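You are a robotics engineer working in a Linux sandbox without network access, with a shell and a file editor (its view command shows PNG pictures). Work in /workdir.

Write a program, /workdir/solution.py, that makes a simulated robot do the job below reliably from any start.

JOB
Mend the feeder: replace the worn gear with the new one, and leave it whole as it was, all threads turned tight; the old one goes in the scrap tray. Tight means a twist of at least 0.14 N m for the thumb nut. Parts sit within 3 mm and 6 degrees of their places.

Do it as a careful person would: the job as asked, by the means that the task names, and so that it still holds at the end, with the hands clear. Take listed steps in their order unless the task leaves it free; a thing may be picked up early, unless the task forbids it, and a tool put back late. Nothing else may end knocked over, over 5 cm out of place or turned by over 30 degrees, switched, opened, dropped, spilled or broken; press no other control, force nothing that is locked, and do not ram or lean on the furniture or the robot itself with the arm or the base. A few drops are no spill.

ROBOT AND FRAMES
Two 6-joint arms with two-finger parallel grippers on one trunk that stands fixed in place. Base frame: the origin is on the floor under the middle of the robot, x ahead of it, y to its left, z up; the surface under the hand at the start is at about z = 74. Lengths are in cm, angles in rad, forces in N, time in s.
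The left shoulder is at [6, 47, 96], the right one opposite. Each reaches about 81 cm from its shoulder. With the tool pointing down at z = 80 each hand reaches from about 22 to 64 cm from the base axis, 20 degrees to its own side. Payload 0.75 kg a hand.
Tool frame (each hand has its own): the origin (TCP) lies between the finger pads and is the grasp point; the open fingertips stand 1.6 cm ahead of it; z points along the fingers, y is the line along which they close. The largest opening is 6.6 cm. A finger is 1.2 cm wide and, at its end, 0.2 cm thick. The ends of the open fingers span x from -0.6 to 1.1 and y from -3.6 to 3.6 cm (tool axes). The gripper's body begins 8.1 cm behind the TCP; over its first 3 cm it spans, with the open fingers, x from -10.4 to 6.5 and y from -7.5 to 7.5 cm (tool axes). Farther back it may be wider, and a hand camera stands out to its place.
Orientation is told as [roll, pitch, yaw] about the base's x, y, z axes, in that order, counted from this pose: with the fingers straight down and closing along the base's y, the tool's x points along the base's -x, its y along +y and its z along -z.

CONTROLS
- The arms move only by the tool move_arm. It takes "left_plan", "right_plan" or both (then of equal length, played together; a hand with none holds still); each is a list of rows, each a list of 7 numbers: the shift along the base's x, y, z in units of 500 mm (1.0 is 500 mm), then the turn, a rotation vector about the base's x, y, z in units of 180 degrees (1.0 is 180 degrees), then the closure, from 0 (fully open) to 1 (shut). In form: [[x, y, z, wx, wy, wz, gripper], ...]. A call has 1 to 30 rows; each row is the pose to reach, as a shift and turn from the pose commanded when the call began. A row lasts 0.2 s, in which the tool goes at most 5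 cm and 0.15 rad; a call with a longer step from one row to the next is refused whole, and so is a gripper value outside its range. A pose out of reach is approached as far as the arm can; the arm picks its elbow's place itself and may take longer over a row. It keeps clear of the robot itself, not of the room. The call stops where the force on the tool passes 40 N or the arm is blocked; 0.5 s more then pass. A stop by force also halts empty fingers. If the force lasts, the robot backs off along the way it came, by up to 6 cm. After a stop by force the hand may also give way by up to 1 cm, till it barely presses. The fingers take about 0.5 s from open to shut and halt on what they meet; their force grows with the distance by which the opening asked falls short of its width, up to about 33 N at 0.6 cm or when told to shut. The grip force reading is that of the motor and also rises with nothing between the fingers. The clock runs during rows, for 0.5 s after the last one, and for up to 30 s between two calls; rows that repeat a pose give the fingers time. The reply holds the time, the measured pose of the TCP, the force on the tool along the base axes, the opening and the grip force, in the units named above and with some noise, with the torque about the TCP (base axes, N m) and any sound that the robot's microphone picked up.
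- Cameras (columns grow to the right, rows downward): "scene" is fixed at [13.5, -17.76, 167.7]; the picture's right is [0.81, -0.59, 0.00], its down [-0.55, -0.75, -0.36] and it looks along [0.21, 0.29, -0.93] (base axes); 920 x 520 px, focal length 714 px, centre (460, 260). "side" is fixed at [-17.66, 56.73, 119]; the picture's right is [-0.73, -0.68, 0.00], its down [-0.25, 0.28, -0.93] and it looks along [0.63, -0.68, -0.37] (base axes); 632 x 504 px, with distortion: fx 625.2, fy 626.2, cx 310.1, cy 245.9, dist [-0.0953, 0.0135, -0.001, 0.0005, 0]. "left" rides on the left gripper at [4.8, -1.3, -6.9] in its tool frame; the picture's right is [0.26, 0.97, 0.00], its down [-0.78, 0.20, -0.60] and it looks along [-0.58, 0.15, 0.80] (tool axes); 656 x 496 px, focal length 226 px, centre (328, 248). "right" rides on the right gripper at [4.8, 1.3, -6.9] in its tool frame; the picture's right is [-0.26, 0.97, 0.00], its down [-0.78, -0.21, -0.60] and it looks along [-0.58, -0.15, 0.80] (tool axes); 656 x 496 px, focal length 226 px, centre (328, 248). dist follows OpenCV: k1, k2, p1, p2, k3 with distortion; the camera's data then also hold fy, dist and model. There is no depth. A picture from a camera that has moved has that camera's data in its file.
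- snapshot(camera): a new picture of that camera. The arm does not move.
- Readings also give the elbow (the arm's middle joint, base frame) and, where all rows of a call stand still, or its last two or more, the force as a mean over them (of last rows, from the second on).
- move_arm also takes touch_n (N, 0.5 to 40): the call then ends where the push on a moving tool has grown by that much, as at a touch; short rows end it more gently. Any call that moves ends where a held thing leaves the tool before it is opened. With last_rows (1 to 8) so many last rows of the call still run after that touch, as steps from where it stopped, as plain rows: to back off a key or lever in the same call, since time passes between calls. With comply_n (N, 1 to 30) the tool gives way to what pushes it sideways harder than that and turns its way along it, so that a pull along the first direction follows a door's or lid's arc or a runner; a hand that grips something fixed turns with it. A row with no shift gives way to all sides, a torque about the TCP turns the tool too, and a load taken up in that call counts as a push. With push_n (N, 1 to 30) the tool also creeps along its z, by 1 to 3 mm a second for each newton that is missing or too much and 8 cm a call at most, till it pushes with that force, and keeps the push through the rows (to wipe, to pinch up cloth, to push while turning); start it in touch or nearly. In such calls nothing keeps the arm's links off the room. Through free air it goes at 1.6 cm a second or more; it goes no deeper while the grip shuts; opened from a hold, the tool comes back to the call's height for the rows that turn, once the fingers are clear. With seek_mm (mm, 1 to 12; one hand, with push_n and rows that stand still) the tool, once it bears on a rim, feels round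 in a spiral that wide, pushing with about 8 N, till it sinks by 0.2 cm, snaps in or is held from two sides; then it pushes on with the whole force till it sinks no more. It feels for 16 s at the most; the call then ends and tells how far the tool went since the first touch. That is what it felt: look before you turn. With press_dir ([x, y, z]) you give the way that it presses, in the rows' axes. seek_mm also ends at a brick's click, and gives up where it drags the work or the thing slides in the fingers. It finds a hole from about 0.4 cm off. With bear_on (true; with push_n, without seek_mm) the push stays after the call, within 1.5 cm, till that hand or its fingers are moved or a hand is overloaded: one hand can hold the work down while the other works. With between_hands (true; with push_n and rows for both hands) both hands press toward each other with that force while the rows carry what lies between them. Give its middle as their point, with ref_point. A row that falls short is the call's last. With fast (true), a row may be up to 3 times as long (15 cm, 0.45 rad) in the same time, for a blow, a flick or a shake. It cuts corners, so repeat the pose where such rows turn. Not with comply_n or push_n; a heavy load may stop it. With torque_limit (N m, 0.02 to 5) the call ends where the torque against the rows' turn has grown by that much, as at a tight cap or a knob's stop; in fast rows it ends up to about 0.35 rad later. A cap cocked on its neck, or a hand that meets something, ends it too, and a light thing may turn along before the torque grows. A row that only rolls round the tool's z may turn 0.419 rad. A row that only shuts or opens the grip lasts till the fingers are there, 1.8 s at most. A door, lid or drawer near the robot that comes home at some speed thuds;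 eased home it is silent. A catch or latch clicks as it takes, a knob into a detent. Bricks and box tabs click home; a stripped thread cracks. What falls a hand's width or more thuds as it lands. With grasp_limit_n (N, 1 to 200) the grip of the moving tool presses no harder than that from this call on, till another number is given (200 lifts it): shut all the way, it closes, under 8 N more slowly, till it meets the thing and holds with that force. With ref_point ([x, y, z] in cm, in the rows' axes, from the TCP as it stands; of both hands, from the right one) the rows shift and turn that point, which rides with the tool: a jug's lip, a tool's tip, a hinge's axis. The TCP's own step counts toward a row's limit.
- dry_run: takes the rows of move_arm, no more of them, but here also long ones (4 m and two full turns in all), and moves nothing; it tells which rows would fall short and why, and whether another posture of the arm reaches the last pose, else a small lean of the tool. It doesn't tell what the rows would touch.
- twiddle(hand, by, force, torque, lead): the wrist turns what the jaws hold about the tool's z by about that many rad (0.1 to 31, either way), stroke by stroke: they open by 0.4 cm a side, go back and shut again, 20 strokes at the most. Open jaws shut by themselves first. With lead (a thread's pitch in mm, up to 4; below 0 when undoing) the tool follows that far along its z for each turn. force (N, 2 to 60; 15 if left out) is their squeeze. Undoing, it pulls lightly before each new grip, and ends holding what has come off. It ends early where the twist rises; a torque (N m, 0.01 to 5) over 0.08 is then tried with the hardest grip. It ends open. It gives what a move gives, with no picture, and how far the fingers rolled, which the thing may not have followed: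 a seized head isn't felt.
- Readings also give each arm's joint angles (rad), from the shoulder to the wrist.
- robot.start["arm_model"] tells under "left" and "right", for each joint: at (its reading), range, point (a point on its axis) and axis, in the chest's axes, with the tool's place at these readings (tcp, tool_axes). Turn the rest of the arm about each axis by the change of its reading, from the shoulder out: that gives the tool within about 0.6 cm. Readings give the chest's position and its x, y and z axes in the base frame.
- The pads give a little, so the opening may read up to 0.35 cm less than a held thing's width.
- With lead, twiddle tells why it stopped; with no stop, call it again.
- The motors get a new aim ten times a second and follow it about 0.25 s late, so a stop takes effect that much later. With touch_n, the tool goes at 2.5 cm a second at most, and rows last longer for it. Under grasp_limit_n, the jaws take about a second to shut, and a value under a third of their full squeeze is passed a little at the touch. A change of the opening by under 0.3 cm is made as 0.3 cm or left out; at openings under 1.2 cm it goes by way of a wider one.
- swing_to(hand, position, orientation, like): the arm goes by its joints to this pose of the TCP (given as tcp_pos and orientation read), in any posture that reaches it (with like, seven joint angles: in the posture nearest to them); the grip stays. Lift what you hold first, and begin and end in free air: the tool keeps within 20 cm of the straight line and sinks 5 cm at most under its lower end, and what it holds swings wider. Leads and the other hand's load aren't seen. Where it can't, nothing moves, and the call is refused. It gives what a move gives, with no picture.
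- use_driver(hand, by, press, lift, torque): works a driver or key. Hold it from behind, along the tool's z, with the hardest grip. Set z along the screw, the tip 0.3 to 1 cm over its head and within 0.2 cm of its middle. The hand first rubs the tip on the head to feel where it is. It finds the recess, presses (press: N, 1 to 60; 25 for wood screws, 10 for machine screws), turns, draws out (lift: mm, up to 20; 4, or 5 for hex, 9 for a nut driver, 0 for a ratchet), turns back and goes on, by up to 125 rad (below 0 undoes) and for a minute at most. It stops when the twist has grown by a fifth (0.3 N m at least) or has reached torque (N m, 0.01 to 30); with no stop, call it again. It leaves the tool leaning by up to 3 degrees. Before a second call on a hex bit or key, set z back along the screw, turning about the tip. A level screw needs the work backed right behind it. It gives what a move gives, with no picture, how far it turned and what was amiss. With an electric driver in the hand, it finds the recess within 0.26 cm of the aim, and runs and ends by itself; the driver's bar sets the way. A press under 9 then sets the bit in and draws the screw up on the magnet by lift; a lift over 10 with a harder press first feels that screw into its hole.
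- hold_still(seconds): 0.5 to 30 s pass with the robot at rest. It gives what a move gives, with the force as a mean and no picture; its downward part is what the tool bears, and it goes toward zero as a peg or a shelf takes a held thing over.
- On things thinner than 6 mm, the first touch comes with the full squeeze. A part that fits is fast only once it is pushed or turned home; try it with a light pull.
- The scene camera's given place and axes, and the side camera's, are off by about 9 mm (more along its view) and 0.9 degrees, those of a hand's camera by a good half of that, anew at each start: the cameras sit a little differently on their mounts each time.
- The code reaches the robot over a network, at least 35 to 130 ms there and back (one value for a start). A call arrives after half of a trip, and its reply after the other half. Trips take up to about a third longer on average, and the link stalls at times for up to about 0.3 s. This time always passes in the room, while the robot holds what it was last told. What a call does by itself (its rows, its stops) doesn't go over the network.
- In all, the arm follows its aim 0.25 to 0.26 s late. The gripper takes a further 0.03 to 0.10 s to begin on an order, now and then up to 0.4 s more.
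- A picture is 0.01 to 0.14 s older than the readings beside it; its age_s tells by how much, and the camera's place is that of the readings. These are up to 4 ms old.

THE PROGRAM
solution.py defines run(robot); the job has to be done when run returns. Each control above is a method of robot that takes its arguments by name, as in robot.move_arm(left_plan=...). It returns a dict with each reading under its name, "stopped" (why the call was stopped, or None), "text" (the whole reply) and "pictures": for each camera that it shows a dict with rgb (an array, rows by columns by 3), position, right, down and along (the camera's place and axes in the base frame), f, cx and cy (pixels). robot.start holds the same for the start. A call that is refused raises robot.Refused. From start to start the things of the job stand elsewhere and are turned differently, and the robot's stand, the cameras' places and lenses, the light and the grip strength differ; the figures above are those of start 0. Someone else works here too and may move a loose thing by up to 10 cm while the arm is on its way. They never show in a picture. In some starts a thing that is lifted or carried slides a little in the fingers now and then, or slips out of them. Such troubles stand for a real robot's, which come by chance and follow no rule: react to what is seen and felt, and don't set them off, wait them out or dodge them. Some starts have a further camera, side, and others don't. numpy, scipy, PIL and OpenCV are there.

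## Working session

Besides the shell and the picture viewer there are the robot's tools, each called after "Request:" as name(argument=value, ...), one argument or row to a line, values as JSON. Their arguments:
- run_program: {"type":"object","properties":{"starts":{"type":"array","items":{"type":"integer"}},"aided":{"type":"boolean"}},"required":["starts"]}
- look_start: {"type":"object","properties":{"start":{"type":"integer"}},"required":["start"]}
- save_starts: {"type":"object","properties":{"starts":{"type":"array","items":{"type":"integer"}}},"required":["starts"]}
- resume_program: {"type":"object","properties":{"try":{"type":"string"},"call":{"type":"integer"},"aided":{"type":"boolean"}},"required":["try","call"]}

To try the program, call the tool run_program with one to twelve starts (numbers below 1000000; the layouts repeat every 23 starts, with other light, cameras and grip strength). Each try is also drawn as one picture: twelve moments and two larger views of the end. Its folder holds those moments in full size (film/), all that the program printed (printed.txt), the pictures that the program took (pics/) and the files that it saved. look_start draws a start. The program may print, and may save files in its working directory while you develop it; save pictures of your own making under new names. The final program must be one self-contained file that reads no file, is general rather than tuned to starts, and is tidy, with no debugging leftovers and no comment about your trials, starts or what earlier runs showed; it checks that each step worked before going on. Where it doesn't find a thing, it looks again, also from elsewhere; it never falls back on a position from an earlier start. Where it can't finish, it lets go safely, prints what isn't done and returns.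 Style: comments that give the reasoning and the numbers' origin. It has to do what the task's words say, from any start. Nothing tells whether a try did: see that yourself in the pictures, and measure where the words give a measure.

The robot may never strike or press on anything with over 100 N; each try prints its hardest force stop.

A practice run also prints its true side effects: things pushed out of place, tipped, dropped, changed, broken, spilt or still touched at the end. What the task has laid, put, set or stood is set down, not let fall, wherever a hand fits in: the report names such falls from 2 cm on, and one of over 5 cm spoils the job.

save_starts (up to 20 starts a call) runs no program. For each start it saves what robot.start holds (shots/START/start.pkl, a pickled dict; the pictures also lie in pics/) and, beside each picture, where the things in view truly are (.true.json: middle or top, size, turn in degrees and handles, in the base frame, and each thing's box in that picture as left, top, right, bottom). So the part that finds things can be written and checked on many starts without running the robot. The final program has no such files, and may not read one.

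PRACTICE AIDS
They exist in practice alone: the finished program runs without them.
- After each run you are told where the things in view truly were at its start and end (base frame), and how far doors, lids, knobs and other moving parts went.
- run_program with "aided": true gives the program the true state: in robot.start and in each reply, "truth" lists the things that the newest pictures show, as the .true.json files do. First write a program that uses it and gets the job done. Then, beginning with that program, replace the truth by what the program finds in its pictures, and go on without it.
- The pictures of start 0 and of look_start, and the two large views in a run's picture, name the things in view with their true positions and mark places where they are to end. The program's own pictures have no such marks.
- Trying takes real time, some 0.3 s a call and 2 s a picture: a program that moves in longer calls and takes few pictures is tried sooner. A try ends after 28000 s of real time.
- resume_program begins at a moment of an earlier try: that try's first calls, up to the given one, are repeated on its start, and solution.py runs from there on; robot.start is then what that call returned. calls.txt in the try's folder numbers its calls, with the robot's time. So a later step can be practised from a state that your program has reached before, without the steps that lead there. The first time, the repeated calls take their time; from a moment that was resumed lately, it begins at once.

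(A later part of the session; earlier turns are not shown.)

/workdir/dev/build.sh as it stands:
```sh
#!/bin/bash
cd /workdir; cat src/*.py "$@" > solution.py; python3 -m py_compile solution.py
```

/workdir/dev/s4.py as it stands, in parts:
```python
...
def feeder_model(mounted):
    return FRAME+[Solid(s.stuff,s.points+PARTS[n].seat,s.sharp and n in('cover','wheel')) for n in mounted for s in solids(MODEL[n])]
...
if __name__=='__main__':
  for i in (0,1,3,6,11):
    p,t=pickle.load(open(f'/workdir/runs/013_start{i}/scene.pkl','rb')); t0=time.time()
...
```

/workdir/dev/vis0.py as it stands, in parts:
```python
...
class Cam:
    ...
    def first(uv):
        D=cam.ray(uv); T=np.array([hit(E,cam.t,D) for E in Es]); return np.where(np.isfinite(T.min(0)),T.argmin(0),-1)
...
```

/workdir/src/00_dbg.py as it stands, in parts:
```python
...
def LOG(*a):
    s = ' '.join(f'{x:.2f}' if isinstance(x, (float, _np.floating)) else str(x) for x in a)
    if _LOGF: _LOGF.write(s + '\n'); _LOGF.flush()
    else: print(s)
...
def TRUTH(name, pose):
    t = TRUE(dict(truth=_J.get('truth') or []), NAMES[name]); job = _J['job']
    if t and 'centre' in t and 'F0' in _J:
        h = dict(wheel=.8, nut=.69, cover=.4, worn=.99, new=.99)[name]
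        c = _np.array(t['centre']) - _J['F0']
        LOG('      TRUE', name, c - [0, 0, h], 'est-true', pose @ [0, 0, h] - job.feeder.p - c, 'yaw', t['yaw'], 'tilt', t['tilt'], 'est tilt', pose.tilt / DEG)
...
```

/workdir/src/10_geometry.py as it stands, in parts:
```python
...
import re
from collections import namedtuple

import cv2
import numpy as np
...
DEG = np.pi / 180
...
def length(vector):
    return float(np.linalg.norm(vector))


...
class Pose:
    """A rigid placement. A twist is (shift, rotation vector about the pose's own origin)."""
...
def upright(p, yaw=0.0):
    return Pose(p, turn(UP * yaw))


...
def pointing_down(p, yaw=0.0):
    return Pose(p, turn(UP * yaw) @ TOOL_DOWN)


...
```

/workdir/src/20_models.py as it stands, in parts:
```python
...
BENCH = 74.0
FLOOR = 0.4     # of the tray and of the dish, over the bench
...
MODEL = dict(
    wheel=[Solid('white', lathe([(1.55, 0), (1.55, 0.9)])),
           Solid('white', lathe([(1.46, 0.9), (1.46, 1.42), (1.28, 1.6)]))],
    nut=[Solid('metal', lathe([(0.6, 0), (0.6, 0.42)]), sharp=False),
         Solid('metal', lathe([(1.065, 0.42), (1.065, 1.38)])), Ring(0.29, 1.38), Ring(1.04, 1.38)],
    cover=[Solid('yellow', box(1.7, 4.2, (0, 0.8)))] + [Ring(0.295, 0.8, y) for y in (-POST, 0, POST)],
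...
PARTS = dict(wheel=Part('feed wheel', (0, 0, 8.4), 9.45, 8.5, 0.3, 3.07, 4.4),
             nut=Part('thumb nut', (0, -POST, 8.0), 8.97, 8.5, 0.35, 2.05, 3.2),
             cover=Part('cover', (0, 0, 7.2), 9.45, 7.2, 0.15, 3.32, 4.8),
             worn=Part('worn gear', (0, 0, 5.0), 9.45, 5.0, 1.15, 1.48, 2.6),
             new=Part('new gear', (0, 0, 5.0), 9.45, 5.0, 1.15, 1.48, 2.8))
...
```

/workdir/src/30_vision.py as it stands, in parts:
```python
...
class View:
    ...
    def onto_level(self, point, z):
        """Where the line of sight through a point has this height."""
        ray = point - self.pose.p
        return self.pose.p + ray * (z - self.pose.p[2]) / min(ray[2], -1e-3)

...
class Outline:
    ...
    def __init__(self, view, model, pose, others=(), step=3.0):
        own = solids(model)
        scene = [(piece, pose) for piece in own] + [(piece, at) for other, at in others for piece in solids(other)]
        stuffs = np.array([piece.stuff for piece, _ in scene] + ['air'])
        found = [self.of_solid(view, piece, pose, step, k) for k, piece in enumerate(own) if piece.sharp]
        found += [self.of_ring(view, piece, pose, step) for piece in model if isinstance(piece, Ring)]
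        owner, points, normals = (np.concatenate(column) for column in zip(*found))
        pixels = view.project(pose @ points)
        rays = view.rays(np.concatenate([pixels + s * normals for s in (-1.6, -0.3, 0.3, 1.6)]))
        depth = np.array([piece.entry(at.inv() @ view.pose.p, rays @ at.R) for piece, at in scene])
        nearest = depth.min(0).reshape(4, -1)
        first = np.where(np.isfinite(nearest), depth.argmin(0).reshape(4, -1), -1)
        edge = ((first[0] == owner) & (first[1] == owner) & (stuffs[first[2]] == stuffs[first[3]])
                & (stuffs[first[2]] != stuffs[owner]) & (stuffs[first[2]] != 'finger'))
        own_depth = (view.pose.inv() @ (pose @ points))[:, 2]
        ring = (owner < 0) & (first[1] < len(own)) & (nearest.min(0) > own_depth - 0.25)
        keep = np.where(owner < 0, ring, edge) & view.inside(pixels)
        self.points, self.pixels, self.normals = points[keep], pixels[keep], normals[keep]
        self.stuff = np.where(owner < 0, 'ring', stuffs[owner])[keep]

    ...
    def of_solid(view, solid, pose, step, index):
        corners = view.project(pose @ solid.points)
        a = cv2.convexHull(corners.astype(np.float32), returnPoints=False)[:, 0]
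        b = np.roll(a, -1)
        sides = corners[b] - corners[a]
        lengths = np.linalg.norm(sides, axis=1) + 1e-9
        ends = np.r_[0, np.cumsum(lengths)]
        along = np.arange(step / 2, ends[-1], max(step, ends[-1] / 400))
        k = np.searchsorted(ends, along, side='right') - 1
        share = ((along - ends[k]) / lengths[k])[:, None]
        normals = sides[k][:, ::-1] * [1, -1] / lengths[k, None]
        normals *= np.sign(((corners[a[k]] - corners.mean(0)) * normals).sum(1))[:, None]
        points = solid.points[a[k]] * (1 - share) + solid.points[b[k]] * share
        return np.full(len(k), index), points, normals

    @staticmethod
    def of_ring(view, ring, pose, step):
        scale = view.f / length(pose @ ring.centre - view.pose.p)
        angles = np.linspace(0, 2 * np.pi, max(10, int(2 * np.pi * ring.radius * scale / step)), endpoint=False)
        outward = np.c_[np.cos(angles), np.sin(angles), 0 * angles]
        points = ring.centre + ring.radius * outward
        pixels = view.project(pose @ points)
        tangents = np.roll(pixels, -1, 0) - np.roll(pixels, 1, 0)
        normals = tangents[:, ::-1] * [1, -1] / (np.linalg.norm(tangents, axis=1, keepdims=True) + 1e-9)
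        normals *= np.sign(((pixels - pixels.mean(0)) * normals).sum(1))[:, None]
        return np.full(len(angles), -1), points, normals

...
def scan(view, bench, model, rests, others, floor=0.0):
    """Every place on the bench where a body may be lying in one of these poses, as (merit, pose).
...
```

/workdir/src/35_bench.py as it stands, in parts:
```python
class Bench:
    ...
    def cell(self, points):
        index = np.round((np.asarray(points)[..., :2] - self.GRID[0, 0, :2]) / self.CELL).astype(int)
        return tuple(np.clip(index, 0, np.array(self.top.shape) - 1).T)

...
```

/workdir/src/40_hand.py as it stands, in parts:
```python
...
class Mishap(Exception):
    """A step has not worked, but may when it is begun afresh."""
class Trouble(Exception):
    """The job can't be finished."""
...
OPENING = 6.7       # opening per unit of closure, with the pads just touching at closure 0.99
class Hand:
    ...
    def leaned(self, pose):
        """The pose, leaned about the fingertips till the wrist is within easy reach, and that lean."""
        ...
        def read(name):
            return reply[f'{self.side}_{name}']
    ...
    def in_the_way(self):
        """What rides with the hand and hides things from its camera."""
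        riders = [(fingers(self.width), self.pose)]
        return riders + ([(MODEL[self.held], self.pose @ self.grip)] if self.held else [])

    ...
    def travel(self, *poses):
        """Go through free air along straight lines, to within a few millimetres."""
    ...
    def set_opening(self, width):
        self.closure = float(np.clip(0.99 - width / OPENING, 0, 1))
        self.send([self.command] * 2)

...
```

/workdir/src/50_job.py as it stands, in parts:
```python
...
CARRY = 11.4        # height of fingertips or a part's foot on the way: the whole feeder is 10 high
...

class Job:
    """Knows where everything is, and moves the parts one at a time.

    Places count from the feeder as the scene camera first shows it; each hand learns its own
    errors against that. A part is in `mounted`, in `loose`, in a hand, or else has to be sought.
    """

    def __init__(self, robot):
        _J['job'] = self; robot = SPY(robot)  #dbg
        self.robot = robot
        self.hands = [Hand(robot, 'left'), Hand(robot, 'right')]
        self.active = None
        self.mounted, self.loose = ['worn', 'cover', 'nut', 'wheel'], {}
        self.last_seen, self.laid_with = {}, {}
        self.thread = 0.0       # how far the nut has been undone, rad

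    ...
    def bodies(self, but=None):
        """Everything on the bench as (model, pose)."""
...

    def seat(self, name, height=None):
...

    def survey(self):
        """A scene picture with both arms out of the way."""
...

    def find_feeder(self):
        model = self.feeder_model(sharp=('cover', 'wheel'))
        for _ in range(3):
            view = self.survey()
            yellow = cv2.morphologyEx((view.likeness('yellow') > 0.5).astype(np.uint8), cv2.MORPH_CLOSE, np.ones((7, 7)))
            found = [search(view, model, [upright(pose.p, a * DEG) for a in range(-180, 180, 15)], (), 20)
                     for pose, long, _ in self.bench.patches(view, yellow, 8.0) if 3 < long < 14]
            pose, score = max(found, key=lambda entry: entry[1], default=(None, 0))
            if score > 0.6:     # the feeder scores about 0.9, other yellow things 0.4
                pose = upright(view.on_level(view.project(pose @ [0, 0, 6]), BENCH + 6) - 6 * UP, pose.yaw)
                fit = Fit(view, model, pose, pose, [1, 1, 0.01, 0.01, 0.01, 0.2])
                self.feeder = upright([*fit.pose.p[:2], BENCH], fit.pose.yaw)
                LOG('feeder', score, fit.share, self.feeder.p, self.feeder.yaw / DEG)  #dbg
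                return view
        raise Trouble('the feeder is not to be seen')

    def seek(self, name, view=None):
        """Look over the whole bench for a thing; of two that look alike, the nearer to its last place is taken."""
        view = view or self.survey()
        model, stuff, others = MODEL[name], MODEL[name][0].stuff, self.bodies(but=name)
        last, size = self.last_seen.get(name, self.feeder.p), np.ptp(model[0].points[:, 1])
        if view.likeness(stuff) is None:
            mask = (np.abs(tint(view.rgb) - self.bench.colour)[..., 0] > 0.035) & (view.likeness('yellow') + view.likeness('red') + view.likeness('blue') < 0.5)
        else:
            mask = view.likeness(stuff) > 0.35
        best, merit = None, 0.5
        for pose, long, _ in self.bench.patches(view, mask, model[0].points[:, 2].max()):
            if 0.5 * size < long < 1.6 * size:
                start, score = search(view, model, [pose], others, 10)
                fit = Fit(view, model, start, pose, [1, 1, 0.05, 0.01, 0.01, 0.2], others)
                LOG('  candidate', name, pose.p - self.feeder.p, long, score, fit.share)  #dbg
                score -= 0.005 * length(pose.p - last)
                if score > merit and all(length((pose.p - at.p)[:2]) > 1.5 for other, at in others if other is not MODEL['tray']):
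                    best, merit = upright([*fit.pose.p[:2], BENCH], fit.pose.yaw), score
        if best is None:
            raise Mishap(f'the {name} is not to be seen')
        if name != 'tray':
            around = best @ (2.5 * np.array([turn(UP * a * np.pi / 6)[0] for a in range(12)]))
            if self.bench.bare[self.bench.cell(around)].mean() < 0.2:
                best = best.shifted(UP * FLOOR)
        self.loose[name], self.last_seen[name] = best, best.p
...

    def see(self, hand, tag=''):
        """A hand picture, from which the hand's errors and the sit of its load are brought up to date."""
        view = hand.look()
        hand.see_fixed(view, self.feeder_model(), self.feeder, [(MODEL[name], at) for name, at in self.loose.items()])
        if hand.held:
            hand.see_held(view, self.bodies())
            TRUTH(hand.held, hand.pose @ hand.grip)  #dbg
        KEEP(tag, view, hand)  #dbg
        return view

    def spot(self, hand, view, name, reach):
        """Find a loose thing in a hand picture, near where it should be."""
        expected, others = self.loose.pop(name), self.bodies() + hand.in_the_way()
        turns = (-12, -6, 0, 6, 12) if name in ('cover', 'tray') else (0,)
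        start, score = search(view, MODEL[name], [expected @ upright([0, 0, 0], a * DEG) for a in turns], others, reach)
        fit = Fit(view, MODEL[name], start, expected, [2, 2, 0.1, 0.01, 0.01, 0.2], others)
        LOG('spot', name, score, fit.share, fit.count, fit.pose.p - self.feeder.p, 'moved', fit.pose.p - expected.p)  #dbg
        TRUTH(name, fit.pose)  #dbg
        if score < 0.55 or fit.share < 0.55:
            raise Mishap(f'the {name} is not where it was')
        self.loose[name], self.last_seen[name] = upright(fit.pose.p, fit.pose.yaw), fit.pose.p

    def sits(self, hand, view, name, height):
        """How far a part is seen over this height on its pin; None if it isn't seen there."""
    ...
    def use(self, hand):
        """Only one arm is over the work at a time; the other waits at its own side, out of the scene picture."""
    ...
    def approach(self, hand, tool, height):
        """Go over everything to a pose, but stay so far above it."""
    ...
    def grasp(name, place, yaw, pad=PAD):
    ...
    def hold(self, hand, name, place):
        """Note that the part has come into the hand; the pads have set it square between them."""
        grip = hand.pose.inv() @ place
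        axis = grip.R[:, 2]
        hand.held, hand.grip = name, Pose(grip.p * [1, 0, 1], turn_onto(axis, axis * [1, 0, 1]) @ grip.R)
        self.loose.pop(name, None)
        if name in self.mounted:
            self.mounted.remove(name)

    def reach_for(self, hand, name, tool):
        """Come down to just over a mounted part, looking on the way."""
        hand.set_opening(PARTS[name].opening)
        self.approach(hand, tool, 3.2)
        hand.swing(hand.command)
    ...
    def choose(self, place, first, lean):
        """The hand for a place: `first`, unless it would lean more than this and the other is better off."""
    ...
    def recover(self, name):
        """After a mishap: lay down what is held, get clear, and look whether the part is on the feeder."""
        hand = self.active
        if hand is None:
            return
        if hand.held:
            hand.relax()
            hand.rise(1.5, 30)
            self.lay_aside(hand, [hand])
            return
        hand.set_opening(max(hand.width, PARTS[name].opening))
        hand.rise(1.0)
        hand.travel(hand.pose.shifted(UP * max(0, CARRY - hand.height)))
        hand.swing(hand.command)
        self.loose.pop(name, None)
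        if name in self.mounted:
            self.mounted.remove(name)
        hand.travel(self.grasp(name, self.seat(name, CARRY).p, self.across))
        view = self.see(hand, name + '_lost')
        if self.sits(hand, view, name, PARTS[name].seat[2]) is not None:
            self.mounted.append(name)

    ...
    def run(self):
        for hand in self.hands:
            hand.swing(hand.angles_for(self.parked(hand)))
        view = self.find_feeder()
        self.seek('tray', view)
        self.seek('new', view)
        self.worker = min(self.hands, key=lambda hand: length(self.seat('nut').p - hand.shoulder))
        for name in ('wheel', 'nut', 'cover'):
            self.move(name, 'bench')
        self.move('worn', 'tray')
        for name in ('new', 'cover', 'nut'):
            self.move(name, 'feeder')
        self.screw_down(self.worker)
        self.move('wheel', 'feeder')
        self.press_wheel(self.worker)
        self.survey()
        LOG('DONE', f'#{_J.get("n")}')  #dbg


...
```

View /workdir/v/a.png

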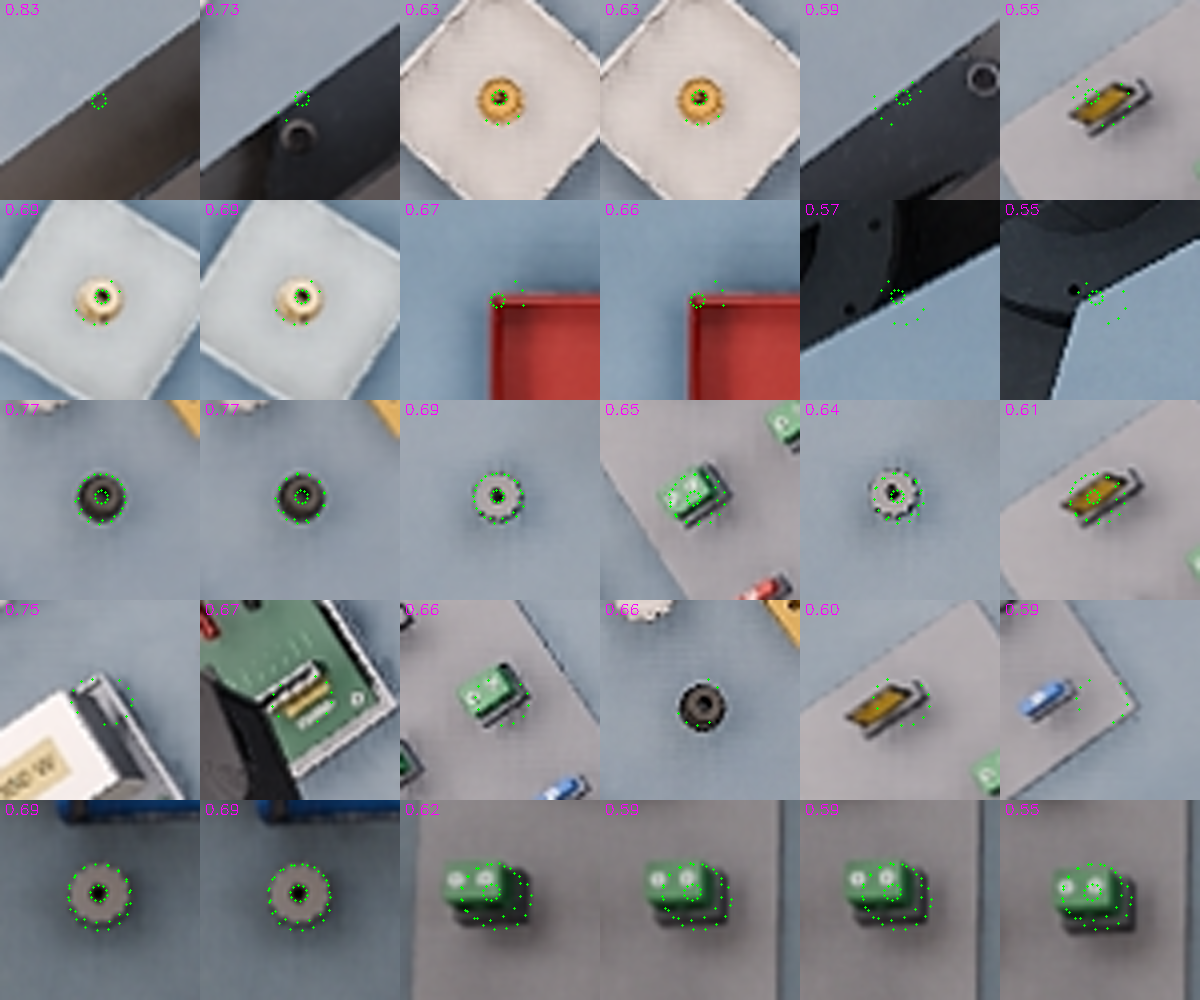

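```bash
cd /workdir && python3 - <<'E'
p='src/30_vision.py'; s=open(p).read()
s=s.replace("edge = ((first[0] == owner) & (first[1] == owner)","edge = ((stuffs[first[0]] == stuffs[owner]) & (first[1] == owner)")
s=s.replace("        found += [self.of_ring(view, piece, pose, step) for piece in model if isinstance(piece, Ring)]",
"""        scale = view.f / length(pose.p - view.pose.p)
        found += [self.of_ring(view, piece, pose, max(10, int(2 * np.pi * piece.radius * scale / step)))
                  for piece in model if isinstance(piece, Ring) and piece.radius * scale > 3]""")
s=s.replace('''    def of_ring(view, ring, pose, step):
        scale = view.f / length(pose @ ring.centre - view.pose.p)
        angles = np.linspace(0, 2 * np.pi, max(10, int(2 * np.pi * ring.radius * scale / step)), endpoint=False)''','''    def of_ring(view, ring, pose, count):
        angles = np.linspace(0, 2 * np.pi, count, endpoint=False)''')
s=s.replace("np.arange(step / 2, ends[-1], max(step, ends[-1] / 400))","np.arange(step / 2, ends[-1], np.clip(step, ends[-1] / 400, ends[-1] / 16))")
open(p,'w').write(s)

p='src/50_job.py'; s=open(p).read()
a=s.index("    def find_feeder(self):"); b=s.index("    def see(self, hand")
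s=s[:a]+'''    def find_feeder(self):
        model = self.feeder_model(sharp=('cover', 'wheel'))
        for _ in range(3):
            view = self.survey()
            merit, pose = max(scan(view, self.bench, model, turns(360, 15), ()), key=itemgetter(0), default=(0, None))
            LOG('feeder', merit, pose and pose.p, pose and pose.yaw / DEG)  #dbg
            if merit > 0.55:    # the feeder has 0.7 or more, nothing else 0.4
                self.feeder = upright([*pose.p[:2], BENCH], pose.yaw)
                return view
        raise Trouble('the feeder is not to be seen')

    def sight(self, name, view, others):
        """Take the likeliest place of a thing in a view; of two alike, the one nearer to where it last was."""
        last, rests = self.last_seen.get(name, self.feeder.p), turns(dict(tray=90, cover=180).get(name, 1), 10)
        found = [(merit - 0.006 * max(length((pose.p - last)[:2]) - 12, 0), pose)
                 for merit, pose in scan(view, self.bench, MODEL[name], rests, others)
                 if all(length((pose.p - place)[:2]) > 1.5 for place in self.mistaken)]
        merit, pose = max(found, key=itemgetter(0), default=(0, None))
        LOG('sight', name, [f'{m:.2f} {(p.p - self.feeder.p)[:2]}' for m, p in sorted(found, key=lambda e: -e[0])[:5]])  #dbg
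        if merit < 0.5:
            return False
        around = pose @ (2.5 * np.array([rest.R[0] for rest in turns(360, 30)]))
        if name != 'tray' and self.bench.bare[self.bench.cell(around)].mean() < 0.2:
            pose = Pose(view.onto_level(pose.p, BENCH + FLOOR), pose.R)
        self.loose[name] = upright(pose.p, pose.yaw)
        TRUTH(name, pose)  #dbg
        return True

    def seek(self, name):
        """Look for a thing with the scene camera, then with a hand's from three sides of its last place."""
        if self.sight(name, self.survey(), self.bodies()):
            return
        last = self.last_seen.get(name, self.feeder.p)
        hand = self.choose(last, self.worker, 6 * DEG)
        self.use(hand)
        hand.set_opening(OPENING)
        for yaw in np.array([0, -90, 90]) * DEG:
            above = pointing_down([*last[:2], BENCH + 19], yaw) @ Pose([3, 0, 0])
            self.approach(hand, hand.leaned(above)[0], 0)
            if self.sight(name, self.see(hand, name + '_seek'), self.bodies() + hand.in_the_way()):
                return
        raise Trouble(f'the {title(name)} is not to be seen')

'''+s[b:]
s=s.replace('''        self.seek('tray', view)
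        self.seek('new', view)
        self.worker = min(self.hands, key=lambda hand: length(self.seat('nut').p - hand.shoulder))
''','''        self.worker = min(self.hands, key=lambda hand: length(self.seat('nut').p - hand.shoulder))
        for name in ('tray', 'new'):
            if not self.sight(name, view, self.bodies()):
                self.seek(name)
''')
s=s.replace("self.last_seen, self.laid_with = {}, {}","self.last_seen, self.mistaken = {}, []")
s=s.replace('''        if score < 0.55 or fit.share < 0.55:
            raise Mishap(f'the {name} is not where it was')
''','''        if score < 0.55 or fit.share < 0.55:
            self.mistaken = self.mistaken[-2:] + [expected.p]
            raise Mishap(f'the {title(name)} is not where it was')
        self.mistaken = []
''')
s=s.replace("        turns = (-12, -6, 0, 6, 12) if name in ('cover', 'tray') else (0,)","        angles = (-12, -6, 0, 6, 12) if name in ('cover', 'tray') else (0,)").replace("a * DEG) for a in turns], others, reach)","a * DEG) for a in angles], others, reach)")
s=s.replace('''class Job:''','''def turns(span, step):
    return [upright([0, 0, 0], angle * DEG) for angle in range(0, span, step)]


def title(name):
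    return PARTS[name].title if name in PARTS else 'scrap tray'


class Job:''')
s=s.replace('''        self.loose.pop(name, None)
        if name in self.mounted:
            self.mounted.remove(name)
        hand.travel(self.grasp(name, self.seat(name, CARRY).p, self.across))
        view = self.see(hand, name + '_lost')
        if self.sits(hand, view, name, PARTS[name].seat[2]) is not None:
            self.mounted.append(name)
''','''        self.loose.pop(name, None)
        if name in self.mounted:
            self.mounted.remove(name)
        if hand is self.worker and length((hand.pose.p - self.seat(name).p)[:2]) < 5:
            hand.travel(self.grasp(name, self.seat(name, CARRY).p, self.across))
            if self.sits(hand, self.see(hand, name + '_lost'), name, PARTS[name].seat[2]) is not None:
                self.mounted.append(name)
''')
s=s.replace('''        hand = self.active
        if hand is None:
            return
        if hand.held:''','''        hand = self.active
        if hand is None:
            return
        if name not in self.loose:
            self.last_seen[name] = hand.pose.p
        if hand.held:''')
open(p,'w').write(s)
p='src/10_geometry.py'; s=open(p).read()
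s=s.replace("from collections import namedtuple\n","from collections import namedtuple\nfrom operator import itemgetter\n")
open(p,'w').write(s)
E
dev/build.sh; cd dev; sed -i 's/for i in (0,1,3,6,11)/for i in (6,11)/' s4.py; python3 s4.py
```

```text
6 feeder good 0.77 bad [] 13.8s
[ 1.26 -1.78] -0.23
  tray good 0.91 bad [] 2.8s
  new good 0.96 bad ['0.60@33', '0.54@29', '0.48@44'] 0.3s
11 feeder good 0.71 bad ['0.24@5'] 11.0s
[0.3  1.53] -0.81
  tray good 0.89 bad [] 2.1s
  new good 0.62 bad ['0.36@26', '0.36@26', '0.27@28'] 0.2s
014_start6/k025_scene.pkl wheel good 0.83 bad ['0.70@41', '0.65@36', '0.58@51'] 0.2s
014_start6/k025_scene.pkl nut good 0.69 bad ['0.87@22', '0.87@22', '0.75@22'] 0.3s
014_start6/k025_scene.pkl cover good 0.90 bad ['0.22@59'] 2.6s
014_start6/k025_scene.pkl worn good 0.87 bad ['0.71@53', '0.69@35', '0.66@49'] 0.3s
014_start7/k040_scene.pkl wheel good 0.83 bad ['0.66@41', '0.62@35', '0.57@41'] 0.3s
014_start7/k040_scene.pkl nut good 0.76 bad ['0.67@34', '0.64@35', '0.58@29'] 0.4s
014_start7/k040_scene.pkl worn good 0.93 bad ['0.81@16', '0.80@16', '0.72@50'] 0.4s
014_start7/k038_nut_a.pkl wheel good 0.77 bad [] 1.0s
014_start7/k038_nut_a.pkl nut good 0.57 bad ['0.34@26', '0.34@26', '0.33@26'] 1.1s
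014_start7/k038_nut_a.pkl worn good [] bad ['0.58@16', '0.43@17', '0.42@17'] 0.9s
```

```bash
cd /workdir && python3 - <<'E'
p='src/50_job.py'; s=open(p).read()
s=s.replace("(merit - 0.006 * max(length((pose.p - last)[:2]) - 12, 0), pose)","(merit - np.interp(length((pose.p - last)[:2]), [0, 20, 60], [0, 0.08, 1]), pose)")
s=s.replace("        if merit < 0.5:\n","        if merit < 0.45:\n")
open(p,'w').write(s)
E
dev/build.sh
```

```text
(no output)
```

Request:
run_program(
  starts=[7,1,21,20],
  aided=true,
)

```text
start 7: the program ran to its end; ended at 845 s after 694 calls; force stops 0; side effects: none; picture: runs/015_start7/film.png
truly, at the start (base frame, cm): new gear middle [36.7, 10.0, 75.4], turned -57.0 degrees; feeder cover middle [46.0, -5.0, 81.6], turned -90.0 degrees; thumb nut middle [46.0, -8.3, 82.7], turned -90.0 degrees; feed wheel middle [46.0, -5.0, 83.2], turned -90.0 degrees; worn gear middle [46.0, -5.0, 80.0], turned -90.0 degrees; scrap tray top [41.6, -19.6, 74.4], turned 142.0 degrees; spares dish middle [36.7, 10.0, 74.6], turned -57.0 degrees; blue fuse middle [42.5, 25.2, 75.8], turned -90.0 degrees; scrap tray middle [41.6, -19.6, 75.1], turned 142.0 degrees; terminal block middle [48.0, 25.2, 75.8], turned -90.0 degrees; module stand middle [48.0, 28.0, 74.7], turned -90.0 degrees; terminal block middle [48.0, 30.8, 75.8], turned -90.0 degrees; memory card middle [53.5, 28.0, 76.2], turned -90.0 degrees; feeder leaflet middle [66.2, -10.9, 87.3], turned -92.0 degrees
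truly, at the end (base frame, cm): new gear middle [46.0, -5.0, 80.0], turned -59.0 degrees; feeder cover middle [46.0, -4.9, 81.6], turned -90.0 degrees; thumb nut middle [45.8, -6.8, 83.1], turned -2.0 degrees; feed wheel middle [34.5, -8.0, 74.8], turned -91.0 degrees; worn gear middle [41.6, -19.4, 75.4], turned -90.0 degrees; scrap tray top [41.6, -19.6, 74.4], turned 142.0 degrees; fan bridge middle [32.0, 49.0, 74.7], turned -87.0 degrees; printer controller middle [48.5, 49.0, 76.5], turned -90.0 degrees; red fuse middle [42.5, 30.8, 75.8], turned -90.0 degrees; terminal block middle [48.0, 30.8, 75.8], turned -90.0 degrees; blue fuse middle [42.5, 25.2, 75.8], turned -90.0 degrees; module stand middle [48.0, 28.0, 74.7], turned -90.0 degrees; terminal block middle [48.0, 25.2, 75.8], turned -90.0 degrees; memory card middle [53.5, 28.0, 76.2], turned -90.0 degrees; scrap tray middle [41.6, -19.6, 75.1], turned 142.0 degrees; controller leaflet middle [72.4, 49.0, 87.3], turned -90.0 degrees
Trying again: the fingers have no proper hold of the new.
Trying again: the fingers have no proper hold of the new.
Trying again: the fingers have no proper hold of the new.
Trying again: the nut has not stayed on.
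Trying again: the thumb nut is not where it was.
Trying again: the thumb nut is not where it was.
Trying again: the thumb nut is not where it was.
Trying again: the thumb nut is not where it was.
Trying again: the thumb nut is not where it was.
Trying again: the thumb nut is not where it was.
Trying again: the thumb nut is not where it was.
Not finished: the thumb nut could not be brought to the feeder.

start 1: the program ran to its end; ended at 627 s after 558 calls; force stops 0; side effects: none; picture: runs/015_start1/film.png
truly, at the start (base frame, cm): new gear middle [54.4, 24.4, 75.4], turned -99.0 degrees; feeder cover middle [51.0, 10.0, 81.6], turned -90.0 degrees; thumb nut middle [51.0, 6.7, 82.7], turned -90.0 degrees; feed wheel middle [51.0, 10.0, 83.2], turned -90.0 degrees; worn gear middle [51.0, 10.0, 80.0], turned -90.0 degrees; scrap tray top [39.7, 18.2, 74.4], turned 70.0 degrees; scrap tray middle [39.7, 18.2, 75.1], turned 70.0 degrees; blue fuse middle [47.5, 40.2, 75.8], turned -90.0 degrees; red fuse middle [47.5, 45.8, 75.8], turned -90.0 degrees; spares dish middle [54.4, 24.4, 74.6], turned -99.0 degrees; terminal block middle [53.0, 40.2, 75.8], turned -90.0 degrees; terminal block middle [53.0, 45.8, 75.8], turned -90.0 degrees; module stand middle [53.0, 43.0, 74.7], turned -90.0 degrees; feeder leaflet middle [72.9, 7.3, 87.3], turned -87.0 degrees; memory card middle [58.5, 43.0, 76.2], turned -90.0 degrees
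truly, at the end (base frame, cm): new gear middle [51.0, 10.0, 80.0], turned -102.0 degrees; feeder cover middle [51.0, 10.0, 81.6], turned -90.0 degrees; thumb nut middle [51.0, 6.7, 82.9], turned 178.0 degrees; feed wheel middle [51.0, 10.0, 83.2], turned -88.0 degrees; worn gear middle [39.5, 18.2, 75.4], turned -90.0 degrees; scrap tray top [39.8, 18.1, 74.4], turned 70.0 degrees; red fuse middle [47.5, 45.8, 75.8], turned -90.0 degrees; blue fuse middle [47.5, 40.2, 75.8], turned -90.0 degrees; fan bridge middle [37.0, 64.0, 74.7], turned -87.0 degrees; terminal block middle [53.0, 45.8, 75.8], turned -90.0 degrees; terminal block middle [53.0, 40.2, 75.8], turned -90.0 degrees; module stand middle [53.0, 43.0, 74.7], turned -90.0 degrees; memory card middle [58.5, 43.0, 76.2], turned -90.0 degrees; scrap tray middle [39.8, 18.1, 75.1], turned 70.0 degrees; printer controller middle [53.5, 64.0, 76.5], turned -90.0 degrees; spares dish middle [54.5, 24.4, 74.6], turned -99.0 degrees

start 21: the program ran to its end; ended at 559 s after 512 calls; force stops 0; side effects: none; picture: runs/015_start21/film.png
truly, at the start (base frame, cm): new gear middle [45.1, 16.6, 75.4], turned -121.0 degrees; feeder cover middle [46.0, 5.0, 81.6], turned -90.0 degrees; thumb nut middle [46.0, 1.7, 82.7], turned -90.0 degrees; feed wheel middle [46.0, 5.0, 83.2], turned -90.0 degrees; worn gear middle [46.0, 5.0, 80.0], turned -90.0 degrees; scrap tray top [32.7, -4.5, 74.4], turned -102.0 degrees; scrap tray middle [32.7, -4.5, 75.1], turned -102.0 degrees; spares dish middle [45.1, 16.6, 74.6], turned -121.0 degrees; blue fuse middle [42.5, 35.2, 75.8], turned -90.0 degrees; terminal block middle [48.0, 35.2, 75.8], turned -90.0 degrees; red fuse middle [42.5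, 40.8, 75.8], turned -90.0 degrees; module stand middle [48.0, 38.0, 74.7], turned -90.0 degrees; terminal block middle [48.0, 40.8, 75.8], turned -90.0 degrees; memory card middle [53.5, 38.0, 76.2], turned -90.0 degrees; feeder leaflet middle [67.9, -0.1, 87.3], turned -95.0 degrees
truly, at the end (base frame, cm): new gear middle [46.0, 5.0, 80.0], turned -121.0 degrees; feeder cover middle [46.0, 5.0, 81.6], turned -90.0 degrees; thumb nut middle [46.0, 1.7, 83.0], turned 150.0 degrees; feed wheel middle [46.0, 5.0, 83.2], turned -87.0 degrees; worn gear middle [32.8, -4.5, 75.4], turned -89.0 degrees; scrap tray top [32.7, -4.5, 74.4], turned -102.0 degrees; red fuse middle [42.5, 40.8, 75.8], turned -90.0 degrees; fan bridge middle [32.0, 59.0, 74.7], turned -87.0 degrees; blue fuse middle [42.5, 35.2, 75.8], turned -90.0 degrees; terminal block middle [48.0, 40.8, 75.8], turned -90.0 degrees; terminal block middle [48.0, 35.2, 75.8], turned -90.0 degrees; module stand middle [48.0, 38.0, 74.7], turned -90.0 degrees; memory card middle [53.5, 38.0, 76.2], turned -90.0 degrees; printer controller middle [48.5, 59.0, 76.5], turned -90.0 degrees; spares dish middle [45.1, 16.6, 74.6], turned -121.0 degrees

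start 20: the program ran to its end; ended at 721 s after 682 calls; force stops 0; side effects: none; picture: runs/015_start20/film.png
truly, at the start (base frame, cm): new gear middle [35.3, 14.2, 75.4], turned -120.0 degrees; feeder cover middle [46.0, 10.0, 81.6], turned -90.0 degrees; thumb nut middle [46.0, 6.7, 82.7], turned -90.0 degrees; feed wheel middle [46.0, 10.0, 83.2], turned -90.0 degrees; worn gear middle [46.0, 10.0, 80.0], turned -90.0 degrees; scrap tray top [51.8, -1.9, 74.4], turned -93.0 degrees; scrap tray middle [51.8, -1.9, 75.1], turned -93.0 degrees; spares dish middle [35.3, 14.2, 74.6], turned -120.0 degrees; feeder leaflet middle [68.6, 2.8, 87.3], turned -91.0 degrees; blue fuse middle [42.5, 40.2, 75.8], turned -90.0 degrees; terminal block middle [48.0, 40.2, 75.8], turned -90.0 degrees; red fuse middle [42.5, 45.8, 75.8], turned -90.0 degrees; module stand middle [48.0, 43.0, 74.7], turned -90.0 degrees; memory card middle [53.5, 43.0, 76.2], turned -90.0 degrees
truly, at the end (base frame, cm): new gear middle [46.0, 10.0, 80.0], turned -122.0 degrees; feeder cover middle [46.0, 10.0, 81.6], turned -90.0 degrees; thumb nut middle [46.0, 6.7, 83.1], turned 86.0 degrees; feed wheel middle [46.0, 10.0, 83.2], turned -87.0 degrees; worn gear middle [51.2, -2.5, 75.4], turned -114.0 degrees; scrap tray top [52.0, -1.7, 74.4], turned -93.0 degrees; red fuse middle [42.5, 45.8, 75.8], turned -90.0 degrees; blue fuse middle [42.5, 40.2, 75.8], turned -90.0 degrees; fan bridge middle [32.0, 64.0, 74.7], turned -87.0 degrees; terminal block middle [48.0, 45.8, 75.8], turned -90.0 degrees; terminal block middle [48.0, 40.2, 75.8], turned -90.0 degrees; module stand middle [48.0, 43.0, 74.7], turned -90.0 degrees; memory card middle [53.5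, 43.0, 76.2], turned -90.0 degrees; printer controller middle [48.5, 64.0, 76.5], turned -90.0 degrees; spares dish middle [35.3, 14.2, 74.6], turned -120.0 degrees
Trying again: the fingers have no proper hold of the new.
Trying again: the thumb nut is not where it was.
```

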